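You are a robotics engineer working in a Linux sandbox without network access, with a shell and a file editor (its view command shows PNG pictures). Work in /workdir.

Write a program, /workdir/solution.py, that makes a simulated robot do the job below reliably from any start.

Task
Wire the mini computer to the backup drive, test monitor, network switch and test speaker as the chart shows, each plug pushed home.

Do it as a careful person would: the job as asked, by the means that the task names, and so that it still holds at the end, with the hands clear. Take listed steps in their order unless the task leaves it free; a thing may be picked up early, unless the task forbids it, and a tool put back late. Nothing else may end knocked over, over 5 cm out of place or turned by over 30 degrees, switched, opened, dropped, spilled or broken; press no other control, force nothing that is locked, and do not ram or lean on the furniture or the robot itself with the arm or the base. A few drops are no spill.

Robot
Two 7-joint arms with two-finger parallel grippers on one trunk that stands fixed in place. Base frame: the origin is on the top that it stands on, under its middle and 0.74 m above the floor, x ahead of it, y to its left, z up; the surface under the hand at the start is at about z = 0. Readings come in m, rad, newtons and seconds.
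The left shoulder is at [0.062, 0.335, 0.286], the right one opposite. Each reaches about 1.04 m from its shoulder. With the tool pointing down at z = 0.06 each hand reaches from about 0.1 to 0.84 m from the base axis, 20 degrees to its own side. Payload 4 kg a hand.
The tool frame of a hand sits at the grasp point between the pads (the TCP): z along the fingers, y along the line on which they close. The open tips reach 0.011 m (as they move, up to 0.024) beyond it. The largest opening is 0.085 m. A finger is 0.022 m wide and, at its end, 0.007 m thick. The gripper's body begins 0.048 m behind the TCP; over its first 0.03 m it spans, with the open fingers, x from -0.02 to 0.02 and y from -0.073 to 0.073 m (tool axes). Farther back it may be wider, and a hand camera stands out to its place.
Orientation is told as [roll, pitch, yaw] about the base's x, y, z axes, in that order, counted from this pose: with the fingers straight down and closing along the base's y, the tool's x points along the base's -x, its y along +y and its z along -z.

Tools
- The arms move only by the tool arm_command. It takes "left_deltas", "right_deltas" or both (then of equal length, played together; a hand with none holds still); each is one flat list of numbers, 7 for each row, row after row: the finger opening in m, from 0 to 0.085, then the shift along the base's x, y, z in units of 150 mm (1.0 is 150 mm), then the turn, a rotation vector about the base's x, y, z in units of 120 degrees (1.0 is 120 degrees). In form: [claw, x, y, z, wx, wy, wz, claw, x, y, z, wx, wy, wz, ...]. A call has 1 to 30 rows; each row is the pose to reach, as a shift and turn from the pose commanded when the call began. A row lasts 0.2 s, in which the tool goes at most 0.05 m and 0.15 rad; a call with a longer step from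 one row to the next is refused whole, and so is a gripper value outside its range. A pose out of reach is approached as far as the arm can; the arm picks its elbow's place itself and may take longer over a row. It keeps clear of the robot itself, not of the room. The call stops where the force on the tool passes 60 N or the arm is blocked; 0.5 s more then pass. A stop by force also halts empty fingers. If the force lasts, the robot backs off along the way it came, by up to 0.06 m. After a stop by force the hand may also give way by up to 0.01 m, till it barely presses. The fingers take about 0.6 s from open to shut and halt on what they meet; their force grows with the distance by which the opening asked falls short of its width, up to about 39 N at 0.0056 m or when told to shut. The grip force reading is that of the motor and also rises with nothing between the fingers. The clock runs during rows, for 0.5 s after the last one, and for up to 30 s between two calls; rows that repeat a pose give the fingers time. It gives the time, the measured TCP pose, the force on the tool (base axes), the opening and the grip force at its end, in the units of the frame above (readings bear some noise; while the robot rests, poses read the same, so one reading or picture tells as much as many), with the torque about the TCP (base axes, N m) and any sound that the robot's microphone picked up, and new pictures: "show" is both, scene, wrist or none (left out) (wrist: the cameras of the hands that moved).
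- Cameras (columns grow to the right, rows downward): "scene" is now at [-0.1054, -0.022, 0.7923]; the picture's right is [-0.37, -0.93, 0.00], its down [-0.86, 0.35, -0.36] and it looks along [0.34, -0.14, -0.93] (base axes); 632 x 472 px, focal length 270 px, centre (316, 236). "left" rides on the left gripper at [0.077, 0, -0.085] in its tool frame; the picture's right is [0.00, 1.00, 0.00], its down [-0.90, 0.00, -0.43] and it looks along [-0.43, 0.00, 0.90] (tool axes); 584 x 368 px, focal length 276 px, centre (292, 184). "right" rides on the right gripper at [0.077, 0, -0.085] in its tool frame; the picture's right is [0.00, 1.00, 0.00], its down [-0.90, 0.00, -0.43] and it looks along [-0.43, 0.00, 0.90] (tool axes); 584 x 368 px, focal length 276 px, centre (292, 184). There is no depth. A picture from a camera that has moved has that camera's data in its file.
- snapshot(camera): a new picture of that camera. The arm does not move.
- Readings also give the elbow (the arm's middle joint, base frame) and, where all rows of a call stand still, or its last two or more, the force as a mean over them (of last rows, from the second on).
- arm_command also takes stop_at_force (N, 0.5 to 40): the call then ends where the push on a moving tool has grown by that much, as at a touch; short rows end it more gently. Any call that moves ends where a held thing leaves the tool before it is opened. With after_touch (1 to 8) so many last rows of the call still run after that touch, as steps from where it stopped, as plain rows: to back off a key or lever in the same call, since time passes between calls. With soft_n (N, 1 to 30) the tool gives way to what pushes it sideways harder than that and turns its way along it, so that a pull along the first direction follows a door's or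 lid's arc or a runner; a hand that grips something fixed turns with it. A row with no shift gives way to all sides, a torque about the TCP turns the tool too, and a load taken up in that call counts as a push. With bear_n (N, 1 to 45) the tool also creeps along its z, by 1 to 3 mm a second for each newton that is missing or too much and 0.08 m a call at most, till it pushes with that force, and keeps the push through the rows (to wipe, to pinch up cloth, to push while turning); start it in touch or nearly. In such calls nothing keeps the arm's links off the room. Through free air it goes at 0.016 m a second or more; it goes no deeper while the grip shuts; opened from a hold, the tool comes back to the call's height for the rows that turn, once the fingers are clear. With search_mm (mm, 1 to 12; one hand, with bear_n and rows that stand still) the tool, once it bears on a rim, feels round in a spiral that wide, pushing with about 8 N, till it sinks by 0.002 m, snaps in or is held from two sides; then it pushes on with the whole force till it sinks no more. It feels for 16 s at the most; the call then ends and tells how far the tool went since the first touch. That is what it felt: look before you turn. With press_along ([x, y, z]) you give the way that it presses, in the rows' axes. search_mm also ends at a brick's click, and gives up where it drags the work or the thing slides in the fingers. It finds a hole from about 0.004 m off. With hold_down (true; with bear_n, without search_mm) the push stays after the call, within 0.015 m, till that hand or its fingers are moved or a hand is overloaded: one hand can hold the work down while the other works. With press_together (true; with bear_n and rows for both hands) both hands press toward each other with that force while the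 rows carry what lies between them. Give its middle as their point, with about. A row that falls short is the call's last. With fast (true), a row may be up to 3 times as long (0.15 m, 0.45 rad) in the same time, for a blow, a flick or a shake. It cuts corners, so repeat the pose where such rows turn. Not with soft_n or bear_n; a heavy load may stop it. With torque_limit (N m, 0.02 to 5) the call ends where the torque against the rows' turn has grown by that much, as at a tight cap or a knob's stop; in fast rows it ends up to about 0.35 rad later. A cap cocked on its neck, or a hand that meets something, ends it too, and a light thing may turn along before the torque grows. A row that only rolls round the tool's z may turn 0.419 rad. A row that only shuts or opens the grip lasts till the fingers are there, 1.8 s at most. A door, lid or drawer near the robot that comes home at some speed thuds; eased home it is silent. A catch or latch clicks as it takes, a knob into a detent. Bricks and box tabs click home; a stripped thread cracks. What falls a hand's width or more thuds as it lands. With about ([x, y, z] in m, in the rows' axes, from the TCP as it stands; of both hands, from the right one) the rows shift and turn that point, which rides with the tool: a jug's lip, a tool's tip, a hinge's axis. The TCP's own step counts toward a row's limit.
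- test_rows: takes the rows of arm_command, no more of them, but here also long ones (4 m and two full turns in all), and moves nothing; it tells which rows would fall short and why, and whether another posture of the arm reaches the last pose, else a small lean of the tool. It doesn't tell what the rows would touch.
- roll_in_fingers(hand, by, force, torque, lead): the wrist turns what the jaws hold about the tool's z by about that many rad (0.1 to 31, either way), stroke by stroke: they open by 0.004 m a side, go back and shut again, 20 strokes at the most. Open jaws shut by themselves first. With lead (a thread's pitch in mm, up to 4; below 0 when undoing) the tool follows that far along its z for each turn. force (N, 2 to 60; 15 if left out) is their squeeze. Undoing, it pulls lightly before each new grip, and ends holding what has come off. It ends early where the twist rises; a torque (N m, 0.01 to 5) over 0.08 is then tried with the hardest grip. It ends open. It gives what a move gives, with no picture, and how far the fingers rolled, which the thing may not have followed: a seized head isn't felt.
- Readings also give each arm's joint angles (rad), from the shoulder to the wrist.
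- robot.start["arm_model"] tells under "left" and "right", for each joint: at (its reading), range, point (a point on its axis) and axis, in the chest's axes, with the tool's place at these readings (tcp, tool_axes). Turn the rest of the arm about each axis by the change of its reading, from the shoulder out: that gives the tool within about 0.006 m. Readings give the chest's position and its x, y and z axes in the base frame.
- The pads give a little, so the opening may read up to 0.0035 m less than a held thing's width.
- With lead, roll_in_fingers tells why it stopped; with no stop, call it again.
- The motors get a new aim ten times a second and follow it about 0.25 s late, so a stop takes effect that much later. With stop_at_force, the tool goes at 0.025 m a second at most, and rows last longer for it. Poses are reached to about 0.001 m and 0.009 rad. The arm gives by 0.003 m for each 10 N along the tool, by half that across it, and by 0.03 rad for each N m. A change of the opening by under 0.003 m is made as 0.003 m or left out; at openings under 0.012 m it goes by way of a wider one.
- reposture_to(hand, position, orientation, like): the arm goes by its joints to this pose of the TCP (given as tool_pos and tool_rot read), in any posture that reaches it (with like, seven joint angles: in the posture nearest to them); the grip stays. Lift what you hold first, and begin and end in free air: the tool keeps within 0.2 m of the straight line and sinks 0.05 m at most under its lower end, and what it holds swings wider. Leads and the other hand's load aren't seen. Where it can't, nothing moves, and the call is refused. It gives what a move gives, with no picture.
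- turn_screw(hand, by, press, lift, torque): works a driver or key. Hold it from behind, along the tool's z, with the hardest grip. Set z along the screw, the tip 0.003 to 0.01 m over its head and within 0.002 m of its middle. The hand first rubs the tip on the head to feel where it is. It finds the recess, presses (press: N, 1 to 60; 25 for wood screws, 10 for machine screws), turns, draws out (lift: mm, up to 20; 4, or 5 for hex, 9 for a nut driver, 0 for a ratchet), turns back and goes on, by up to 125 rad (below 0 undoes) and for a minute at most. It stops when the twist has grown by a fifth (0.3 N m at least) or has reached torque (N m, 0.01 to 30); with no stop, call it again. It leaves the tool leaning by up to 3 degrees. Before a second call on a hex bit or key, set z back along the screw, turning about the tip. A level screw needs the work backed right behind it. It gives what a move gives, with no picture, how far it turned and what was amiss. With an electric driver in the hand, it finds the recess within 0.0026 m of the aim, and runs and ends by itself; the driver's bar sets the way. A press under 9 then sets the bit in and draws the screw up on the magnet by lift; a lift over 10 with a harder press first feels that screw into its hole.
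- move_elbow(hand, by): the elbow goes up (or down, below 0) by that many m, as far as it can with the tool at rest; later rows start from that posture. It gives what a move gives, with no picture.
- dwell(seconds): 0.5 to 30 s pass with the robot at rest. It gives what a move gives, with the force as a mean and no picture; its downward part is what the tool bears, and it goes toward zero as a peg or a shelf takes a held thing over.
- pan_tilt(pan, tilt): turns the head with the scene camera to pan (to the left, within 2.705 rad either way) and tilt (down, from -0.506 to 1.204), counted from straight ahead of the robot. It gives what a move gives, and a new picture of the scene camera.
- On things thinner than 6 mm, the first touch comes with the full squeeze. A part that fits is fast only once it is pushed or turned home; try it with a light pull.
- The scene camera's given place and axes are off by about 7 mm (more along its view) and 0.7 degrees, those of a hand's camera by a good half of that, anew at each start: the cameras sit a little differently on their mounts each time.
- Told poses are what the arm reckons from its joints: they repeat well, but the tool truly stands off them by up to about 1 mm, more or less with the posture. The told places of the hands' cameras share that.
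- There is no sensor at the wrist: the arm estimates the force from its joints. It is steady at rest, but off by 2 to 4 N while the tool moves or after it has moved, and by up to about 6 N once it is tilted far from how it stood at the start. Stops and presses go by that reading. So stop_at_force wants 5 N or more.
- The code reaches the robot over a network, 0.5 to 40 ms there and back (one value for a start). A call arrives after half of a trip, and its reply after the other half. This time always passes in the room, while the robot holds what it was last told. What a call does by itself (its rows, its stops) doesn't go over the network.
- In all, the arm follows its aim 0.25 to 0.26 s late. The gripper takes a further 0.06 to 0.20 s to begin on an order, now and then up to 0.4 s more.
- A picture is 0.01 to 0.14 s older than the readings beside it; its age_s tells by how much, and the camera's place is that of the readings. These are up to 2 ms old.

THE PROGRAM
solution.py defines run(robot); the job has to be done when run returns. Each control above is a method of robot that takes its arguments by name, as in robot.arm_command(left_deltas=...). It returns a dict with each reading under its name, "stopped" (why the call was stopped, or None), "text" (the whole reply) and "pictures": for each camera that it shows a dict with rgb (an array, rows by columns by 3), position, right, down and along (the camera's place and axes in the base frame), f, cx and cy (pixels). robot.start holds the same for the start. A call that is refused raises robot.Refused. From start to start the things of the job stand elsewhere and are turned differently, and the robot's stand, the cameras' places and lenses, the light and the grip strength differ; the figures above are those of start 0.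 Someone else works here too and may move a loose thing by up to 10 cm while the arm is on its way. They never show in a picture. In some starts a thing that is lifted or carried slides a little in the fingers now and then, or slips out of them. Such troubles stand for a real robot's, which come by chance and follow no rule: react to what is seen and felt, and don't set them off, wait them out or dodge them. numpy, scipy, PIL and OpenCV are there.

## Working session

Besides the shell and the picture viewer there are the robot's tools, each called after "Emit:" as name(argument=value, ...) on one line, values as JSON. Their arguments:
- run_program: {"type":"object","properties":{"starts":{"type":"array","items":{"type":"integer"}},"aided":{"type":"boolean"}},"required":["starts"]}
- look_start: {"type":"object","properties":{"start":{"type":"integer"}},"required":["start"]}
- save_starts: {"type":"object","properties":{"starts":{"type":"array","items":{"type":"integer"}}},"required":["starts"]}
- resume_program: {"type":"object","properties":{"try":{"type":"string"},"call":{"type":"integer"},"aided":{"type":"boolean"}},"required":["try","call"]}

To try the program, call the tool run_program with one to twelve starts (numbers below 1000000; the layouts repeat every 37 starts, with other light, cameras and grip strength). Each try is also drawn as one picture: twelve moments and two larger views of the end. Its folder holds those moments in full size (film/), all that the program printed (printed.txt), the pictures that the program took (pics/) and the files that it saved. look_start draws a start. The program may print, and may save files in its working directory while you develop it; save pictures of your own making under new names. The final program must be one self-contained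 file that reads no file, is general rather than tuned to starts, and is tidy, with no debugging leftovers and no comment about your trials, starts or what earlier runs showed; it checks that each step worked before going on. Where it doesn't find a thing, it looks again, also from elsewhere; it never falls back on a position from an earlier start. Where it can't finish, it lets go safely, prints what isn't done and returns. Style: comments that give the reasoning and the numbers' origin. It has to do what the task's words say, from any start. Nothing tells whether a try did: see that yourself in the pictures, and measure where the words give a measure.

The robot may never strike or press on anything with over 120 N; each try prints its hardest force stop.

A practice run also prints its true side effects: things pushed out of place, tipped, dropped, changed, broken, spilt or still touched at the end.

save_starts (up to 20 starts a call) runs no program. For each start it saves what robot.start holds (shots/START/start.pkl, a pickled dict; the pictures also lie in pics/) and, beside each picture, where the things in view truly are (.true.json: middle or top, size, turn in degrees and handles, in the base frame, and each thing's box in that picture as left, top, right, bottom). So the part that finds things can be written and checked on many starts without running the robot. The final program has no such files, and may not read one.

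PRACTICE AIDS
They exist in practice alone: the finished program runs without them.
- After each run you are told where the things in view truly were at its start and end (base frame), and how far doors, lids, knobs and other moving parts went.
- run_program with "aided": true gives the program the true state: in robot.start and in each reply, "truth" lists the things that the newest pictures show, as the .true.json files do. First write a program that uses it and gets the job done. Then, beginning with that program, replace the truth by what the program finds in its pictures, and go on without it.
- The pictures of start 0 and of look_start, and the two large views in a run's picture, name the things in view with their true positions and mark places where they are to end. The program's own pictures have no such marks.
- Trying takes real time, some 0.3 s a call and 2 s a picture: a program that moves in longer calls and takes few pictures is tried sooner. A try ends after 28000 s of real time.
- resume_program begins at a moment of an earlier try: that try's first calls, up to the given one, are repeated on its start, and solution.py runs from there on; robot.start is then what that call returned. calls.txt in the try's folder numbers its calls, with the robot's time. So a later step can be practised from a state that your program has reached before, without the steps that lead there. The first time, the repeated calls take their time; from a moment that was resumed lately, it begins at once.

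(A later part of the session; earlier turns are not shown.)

View /tmp/final0.png

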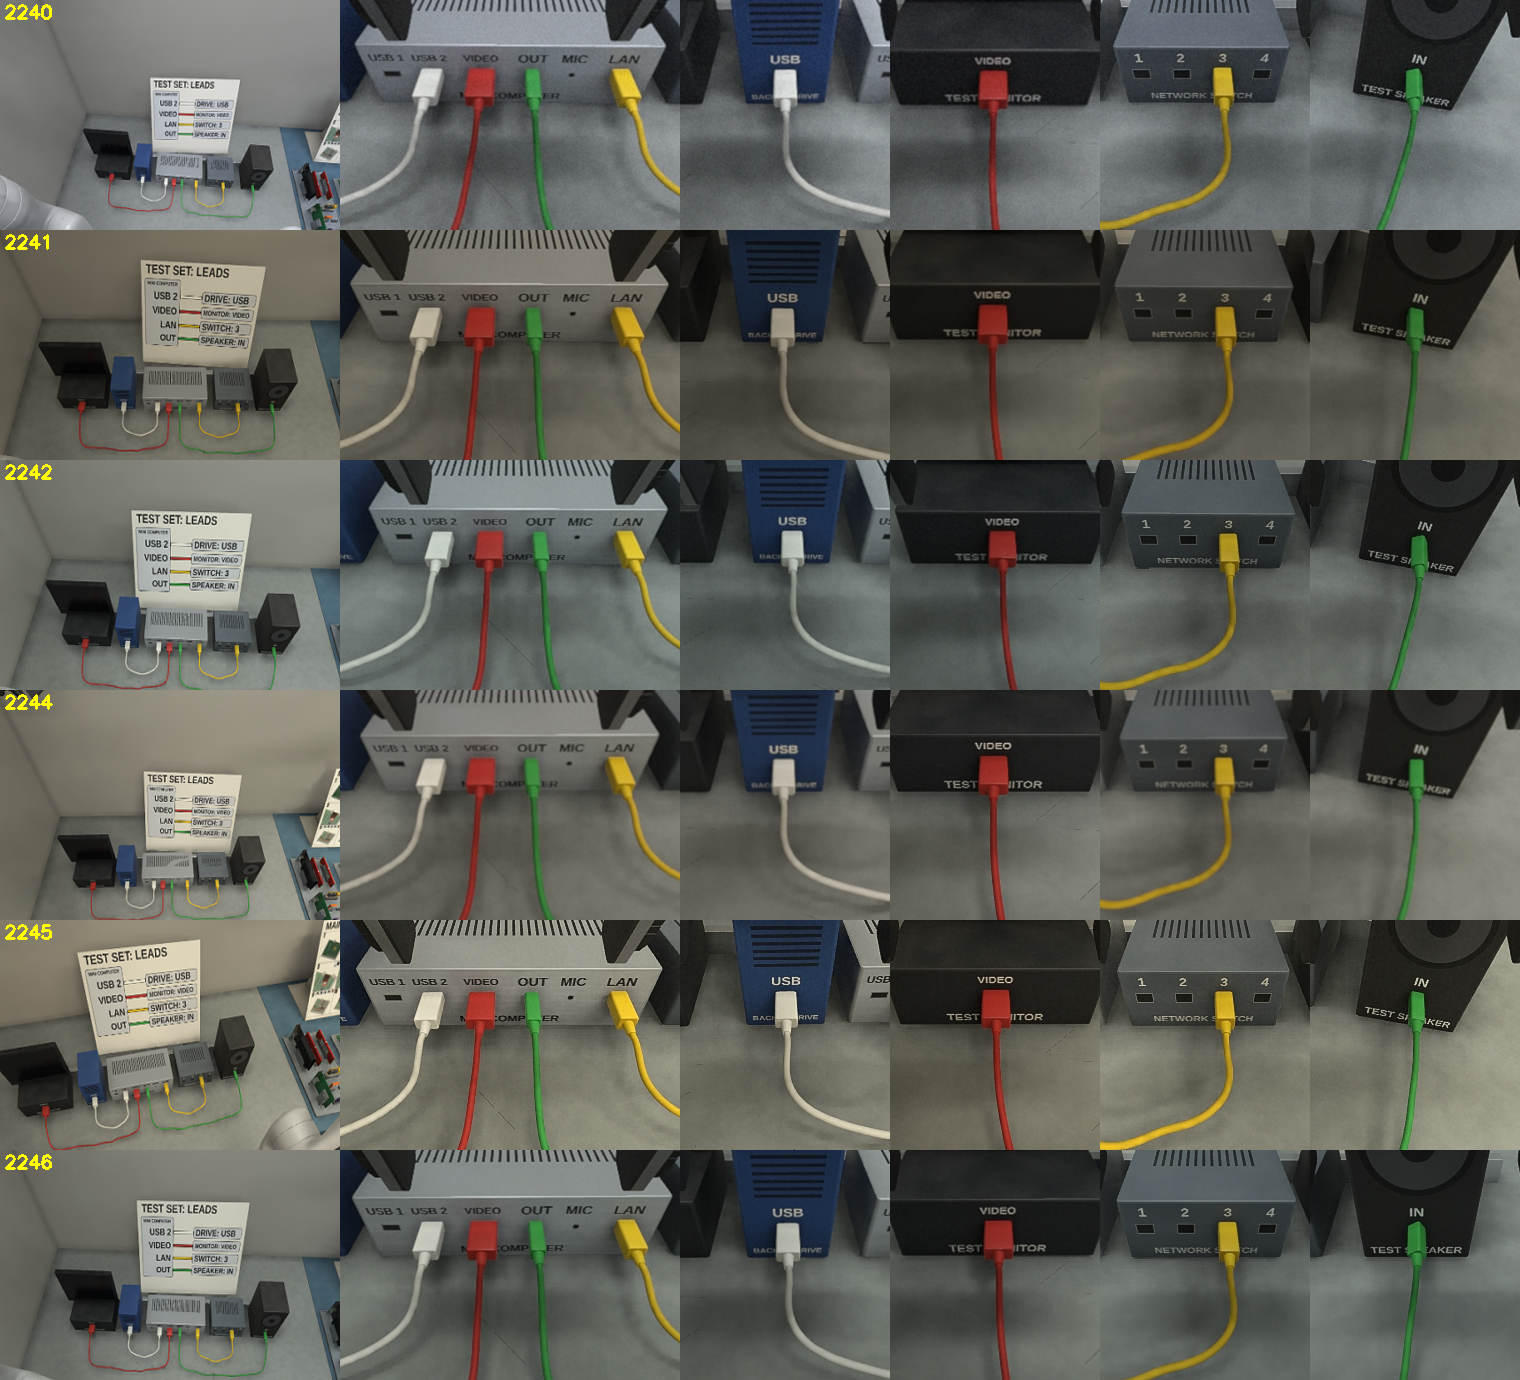

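View /tmp/final1.png

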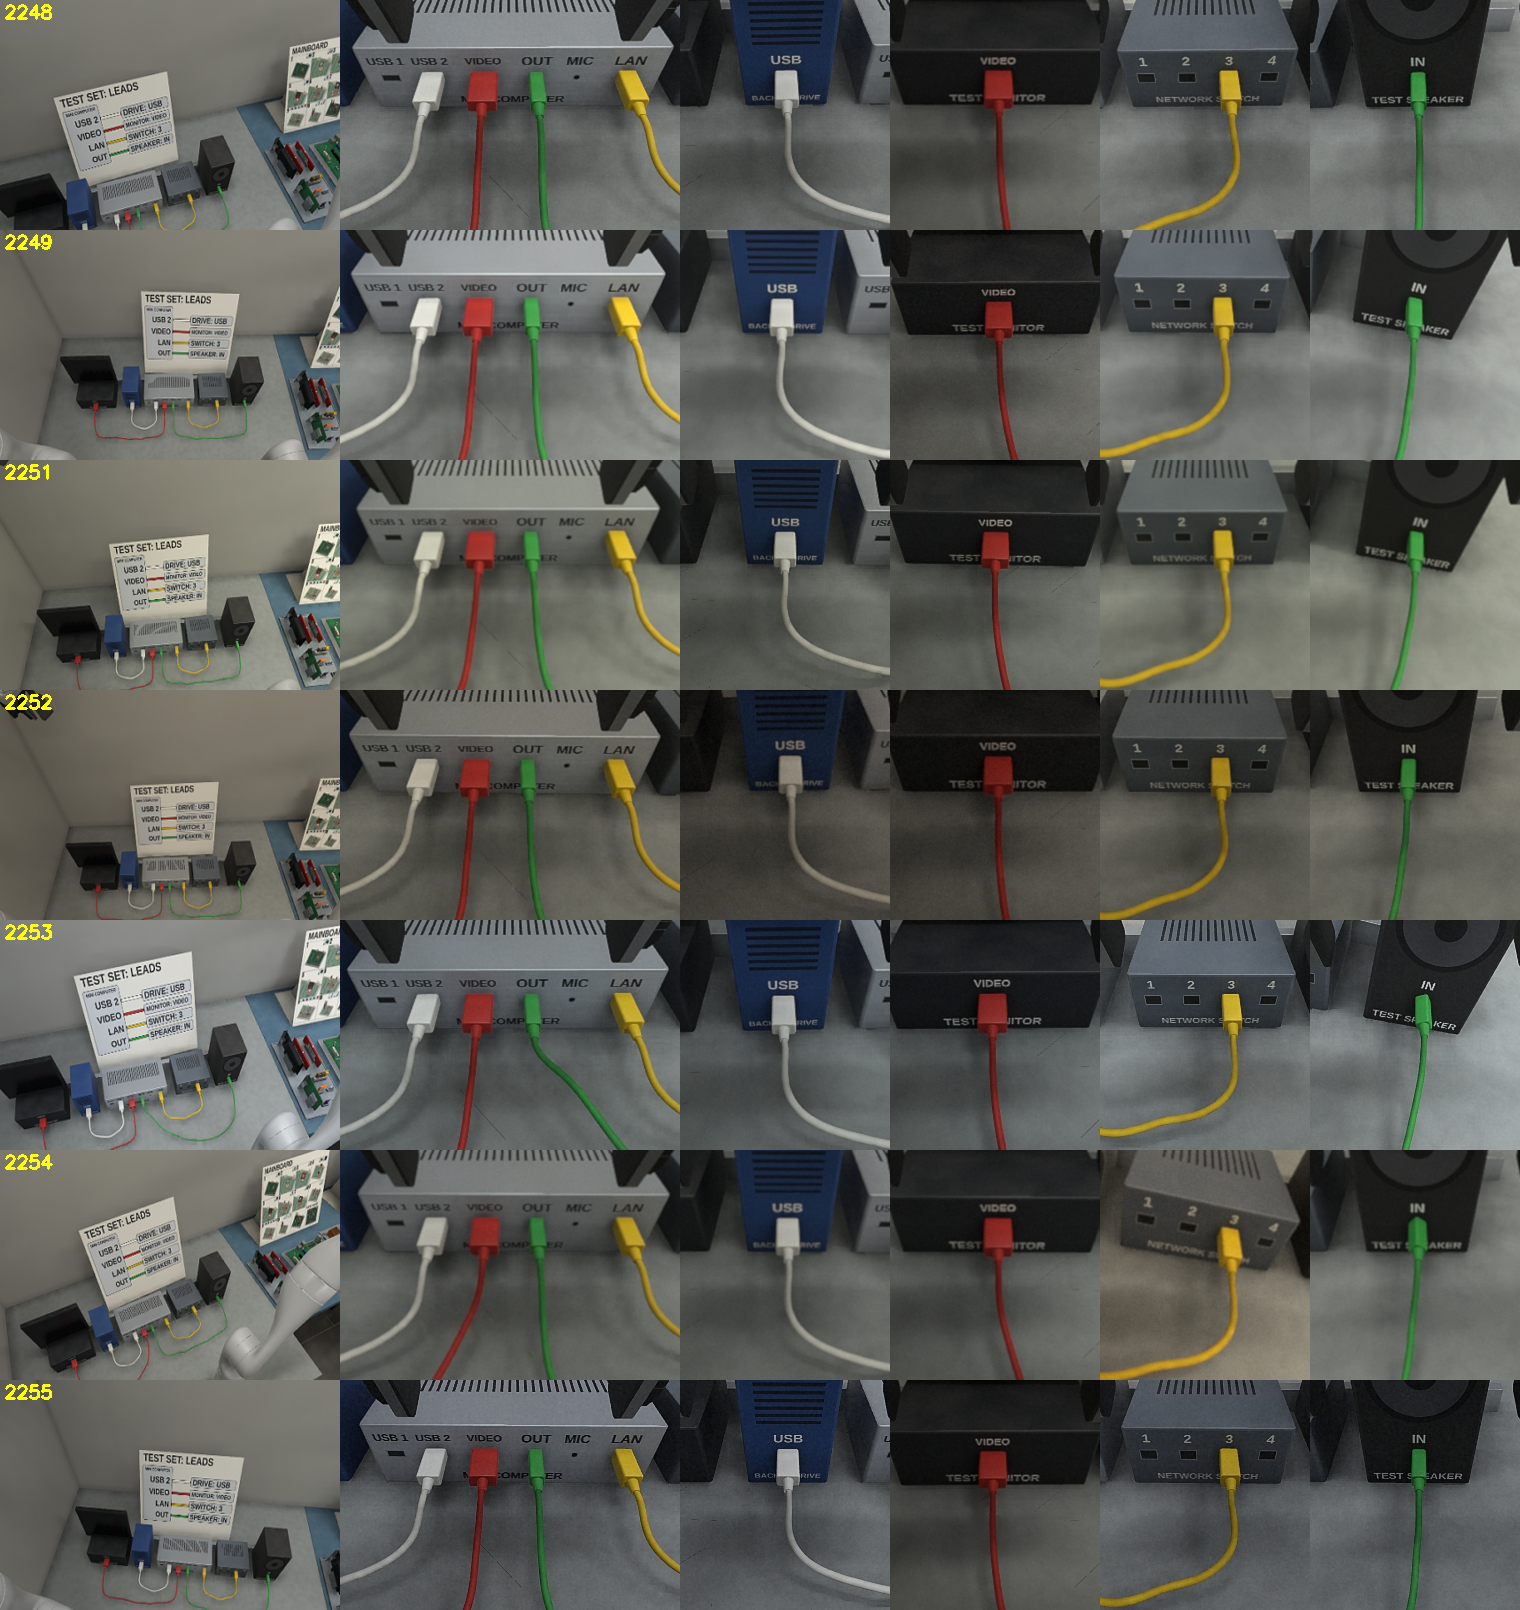

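```bash
cd /workdir && P=runs/040_start2246/pics; python3 - <<'E'
import cv2,numpy as np
P='runs/040_start2246/pics/'
fs='402_left 409_left 413_left 421_left 425_left 431_right 438_right 443_left 448_left 453_right 461_right 464_right'.split()
ims=[]
for f in fs:
    im=cv2.resize(cv2.rotate(cv2.imread(P+f+'.png'),cv2.ROTATE_180),(500,315),interpolation=cv2.INTER_AREA)
    cv2.putText(im,f,(4,20),0,0.7,(0,255,255),2);ims.append(im)
cv2.imwrite('/tmp/a.png',np.vstack([np.hstack(ims[i:i+3]) for i in range(0,12,3)]))
E
cmp solution.py solution_038.py && cmp solution.py runs/041_start2255/solution.py && echo "final file unchanged"; grep -H Setback runs/03[89]_start*/printed.txt runs/04*/printed.txt
```

```text
final file unchanged
runs/038_start1855/printed.txt:Setback: the plug has tipped in the fingers
runs/038_start1864/printed.txt:Setback: the plug has slid in the fingers
runs/038_start1880/printed.txt:Setback: the left arm was stopped on its way
runs/038_start1880/printed.txt:Setback: the plug has slid in the fingers
runs/039_start2230/printed.txt:Setback: the right arm was stopped on its way
runs/040_start2245/printed.txt:Setback: the plug has tipped in the fingers
runs/040_start2246/printed.txt:Setback: the plug does not show between the fingers
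```

View /tmp/a.png

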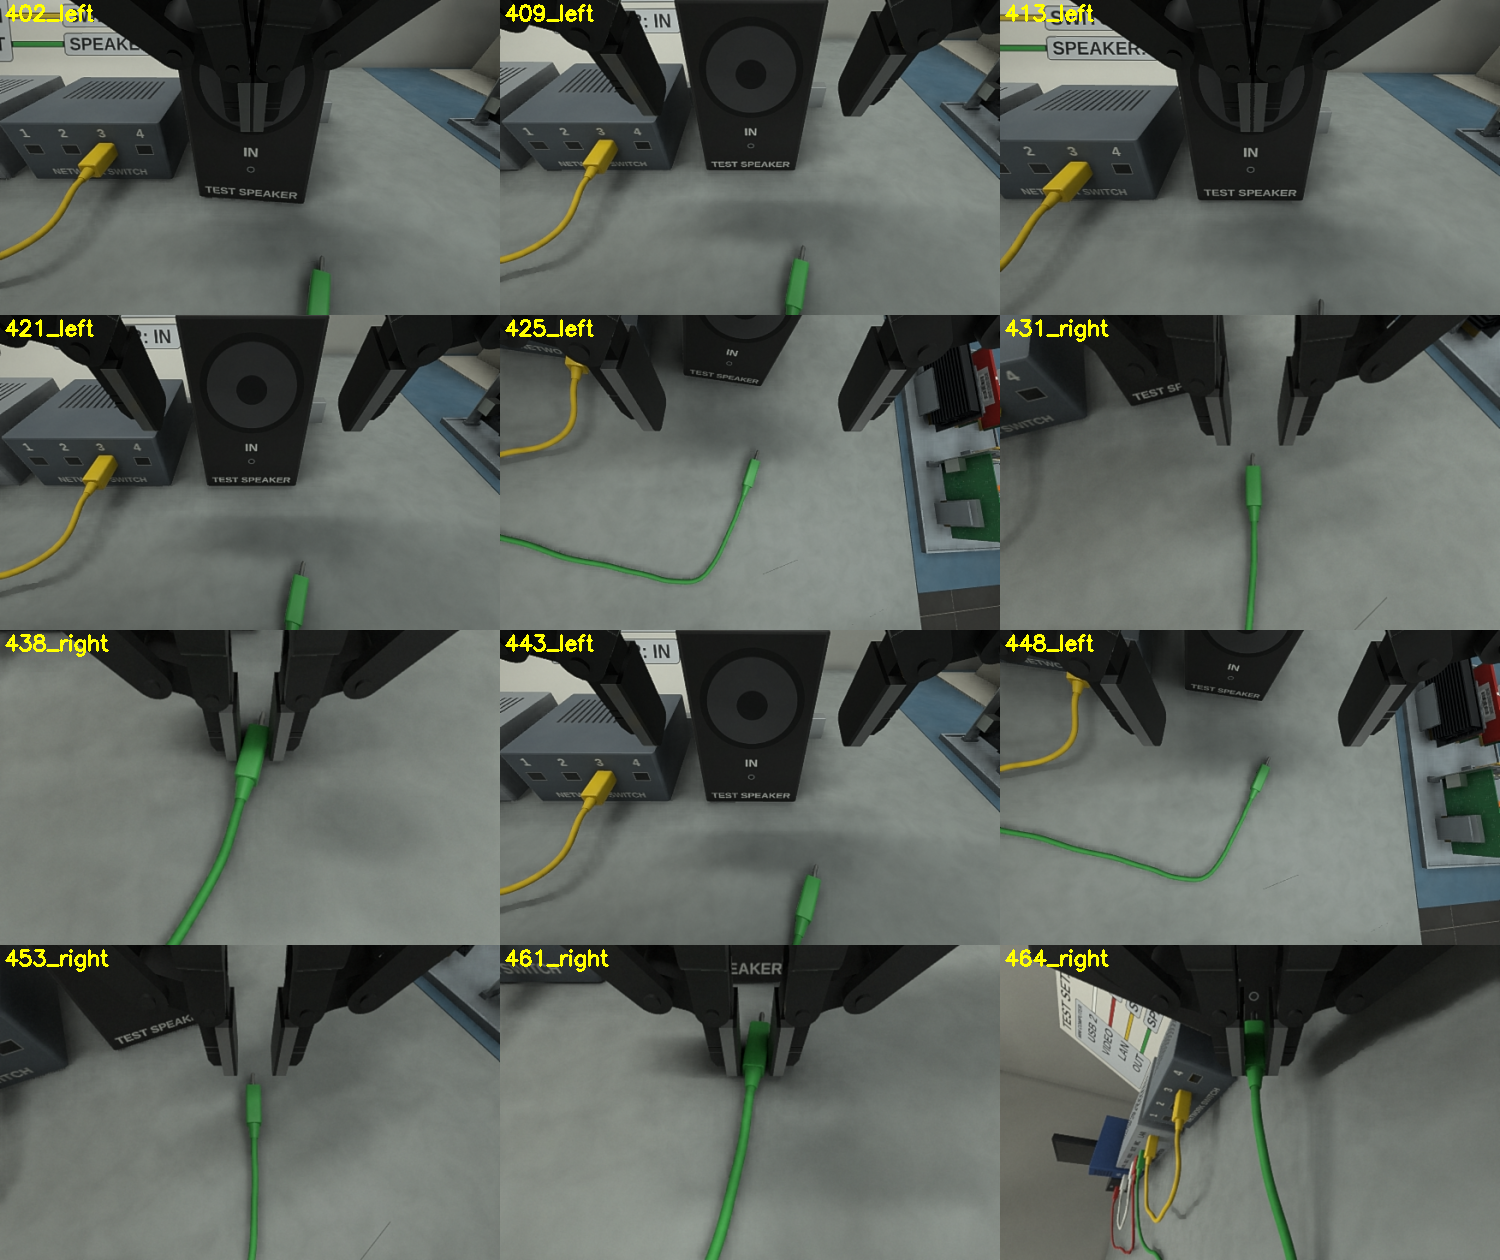

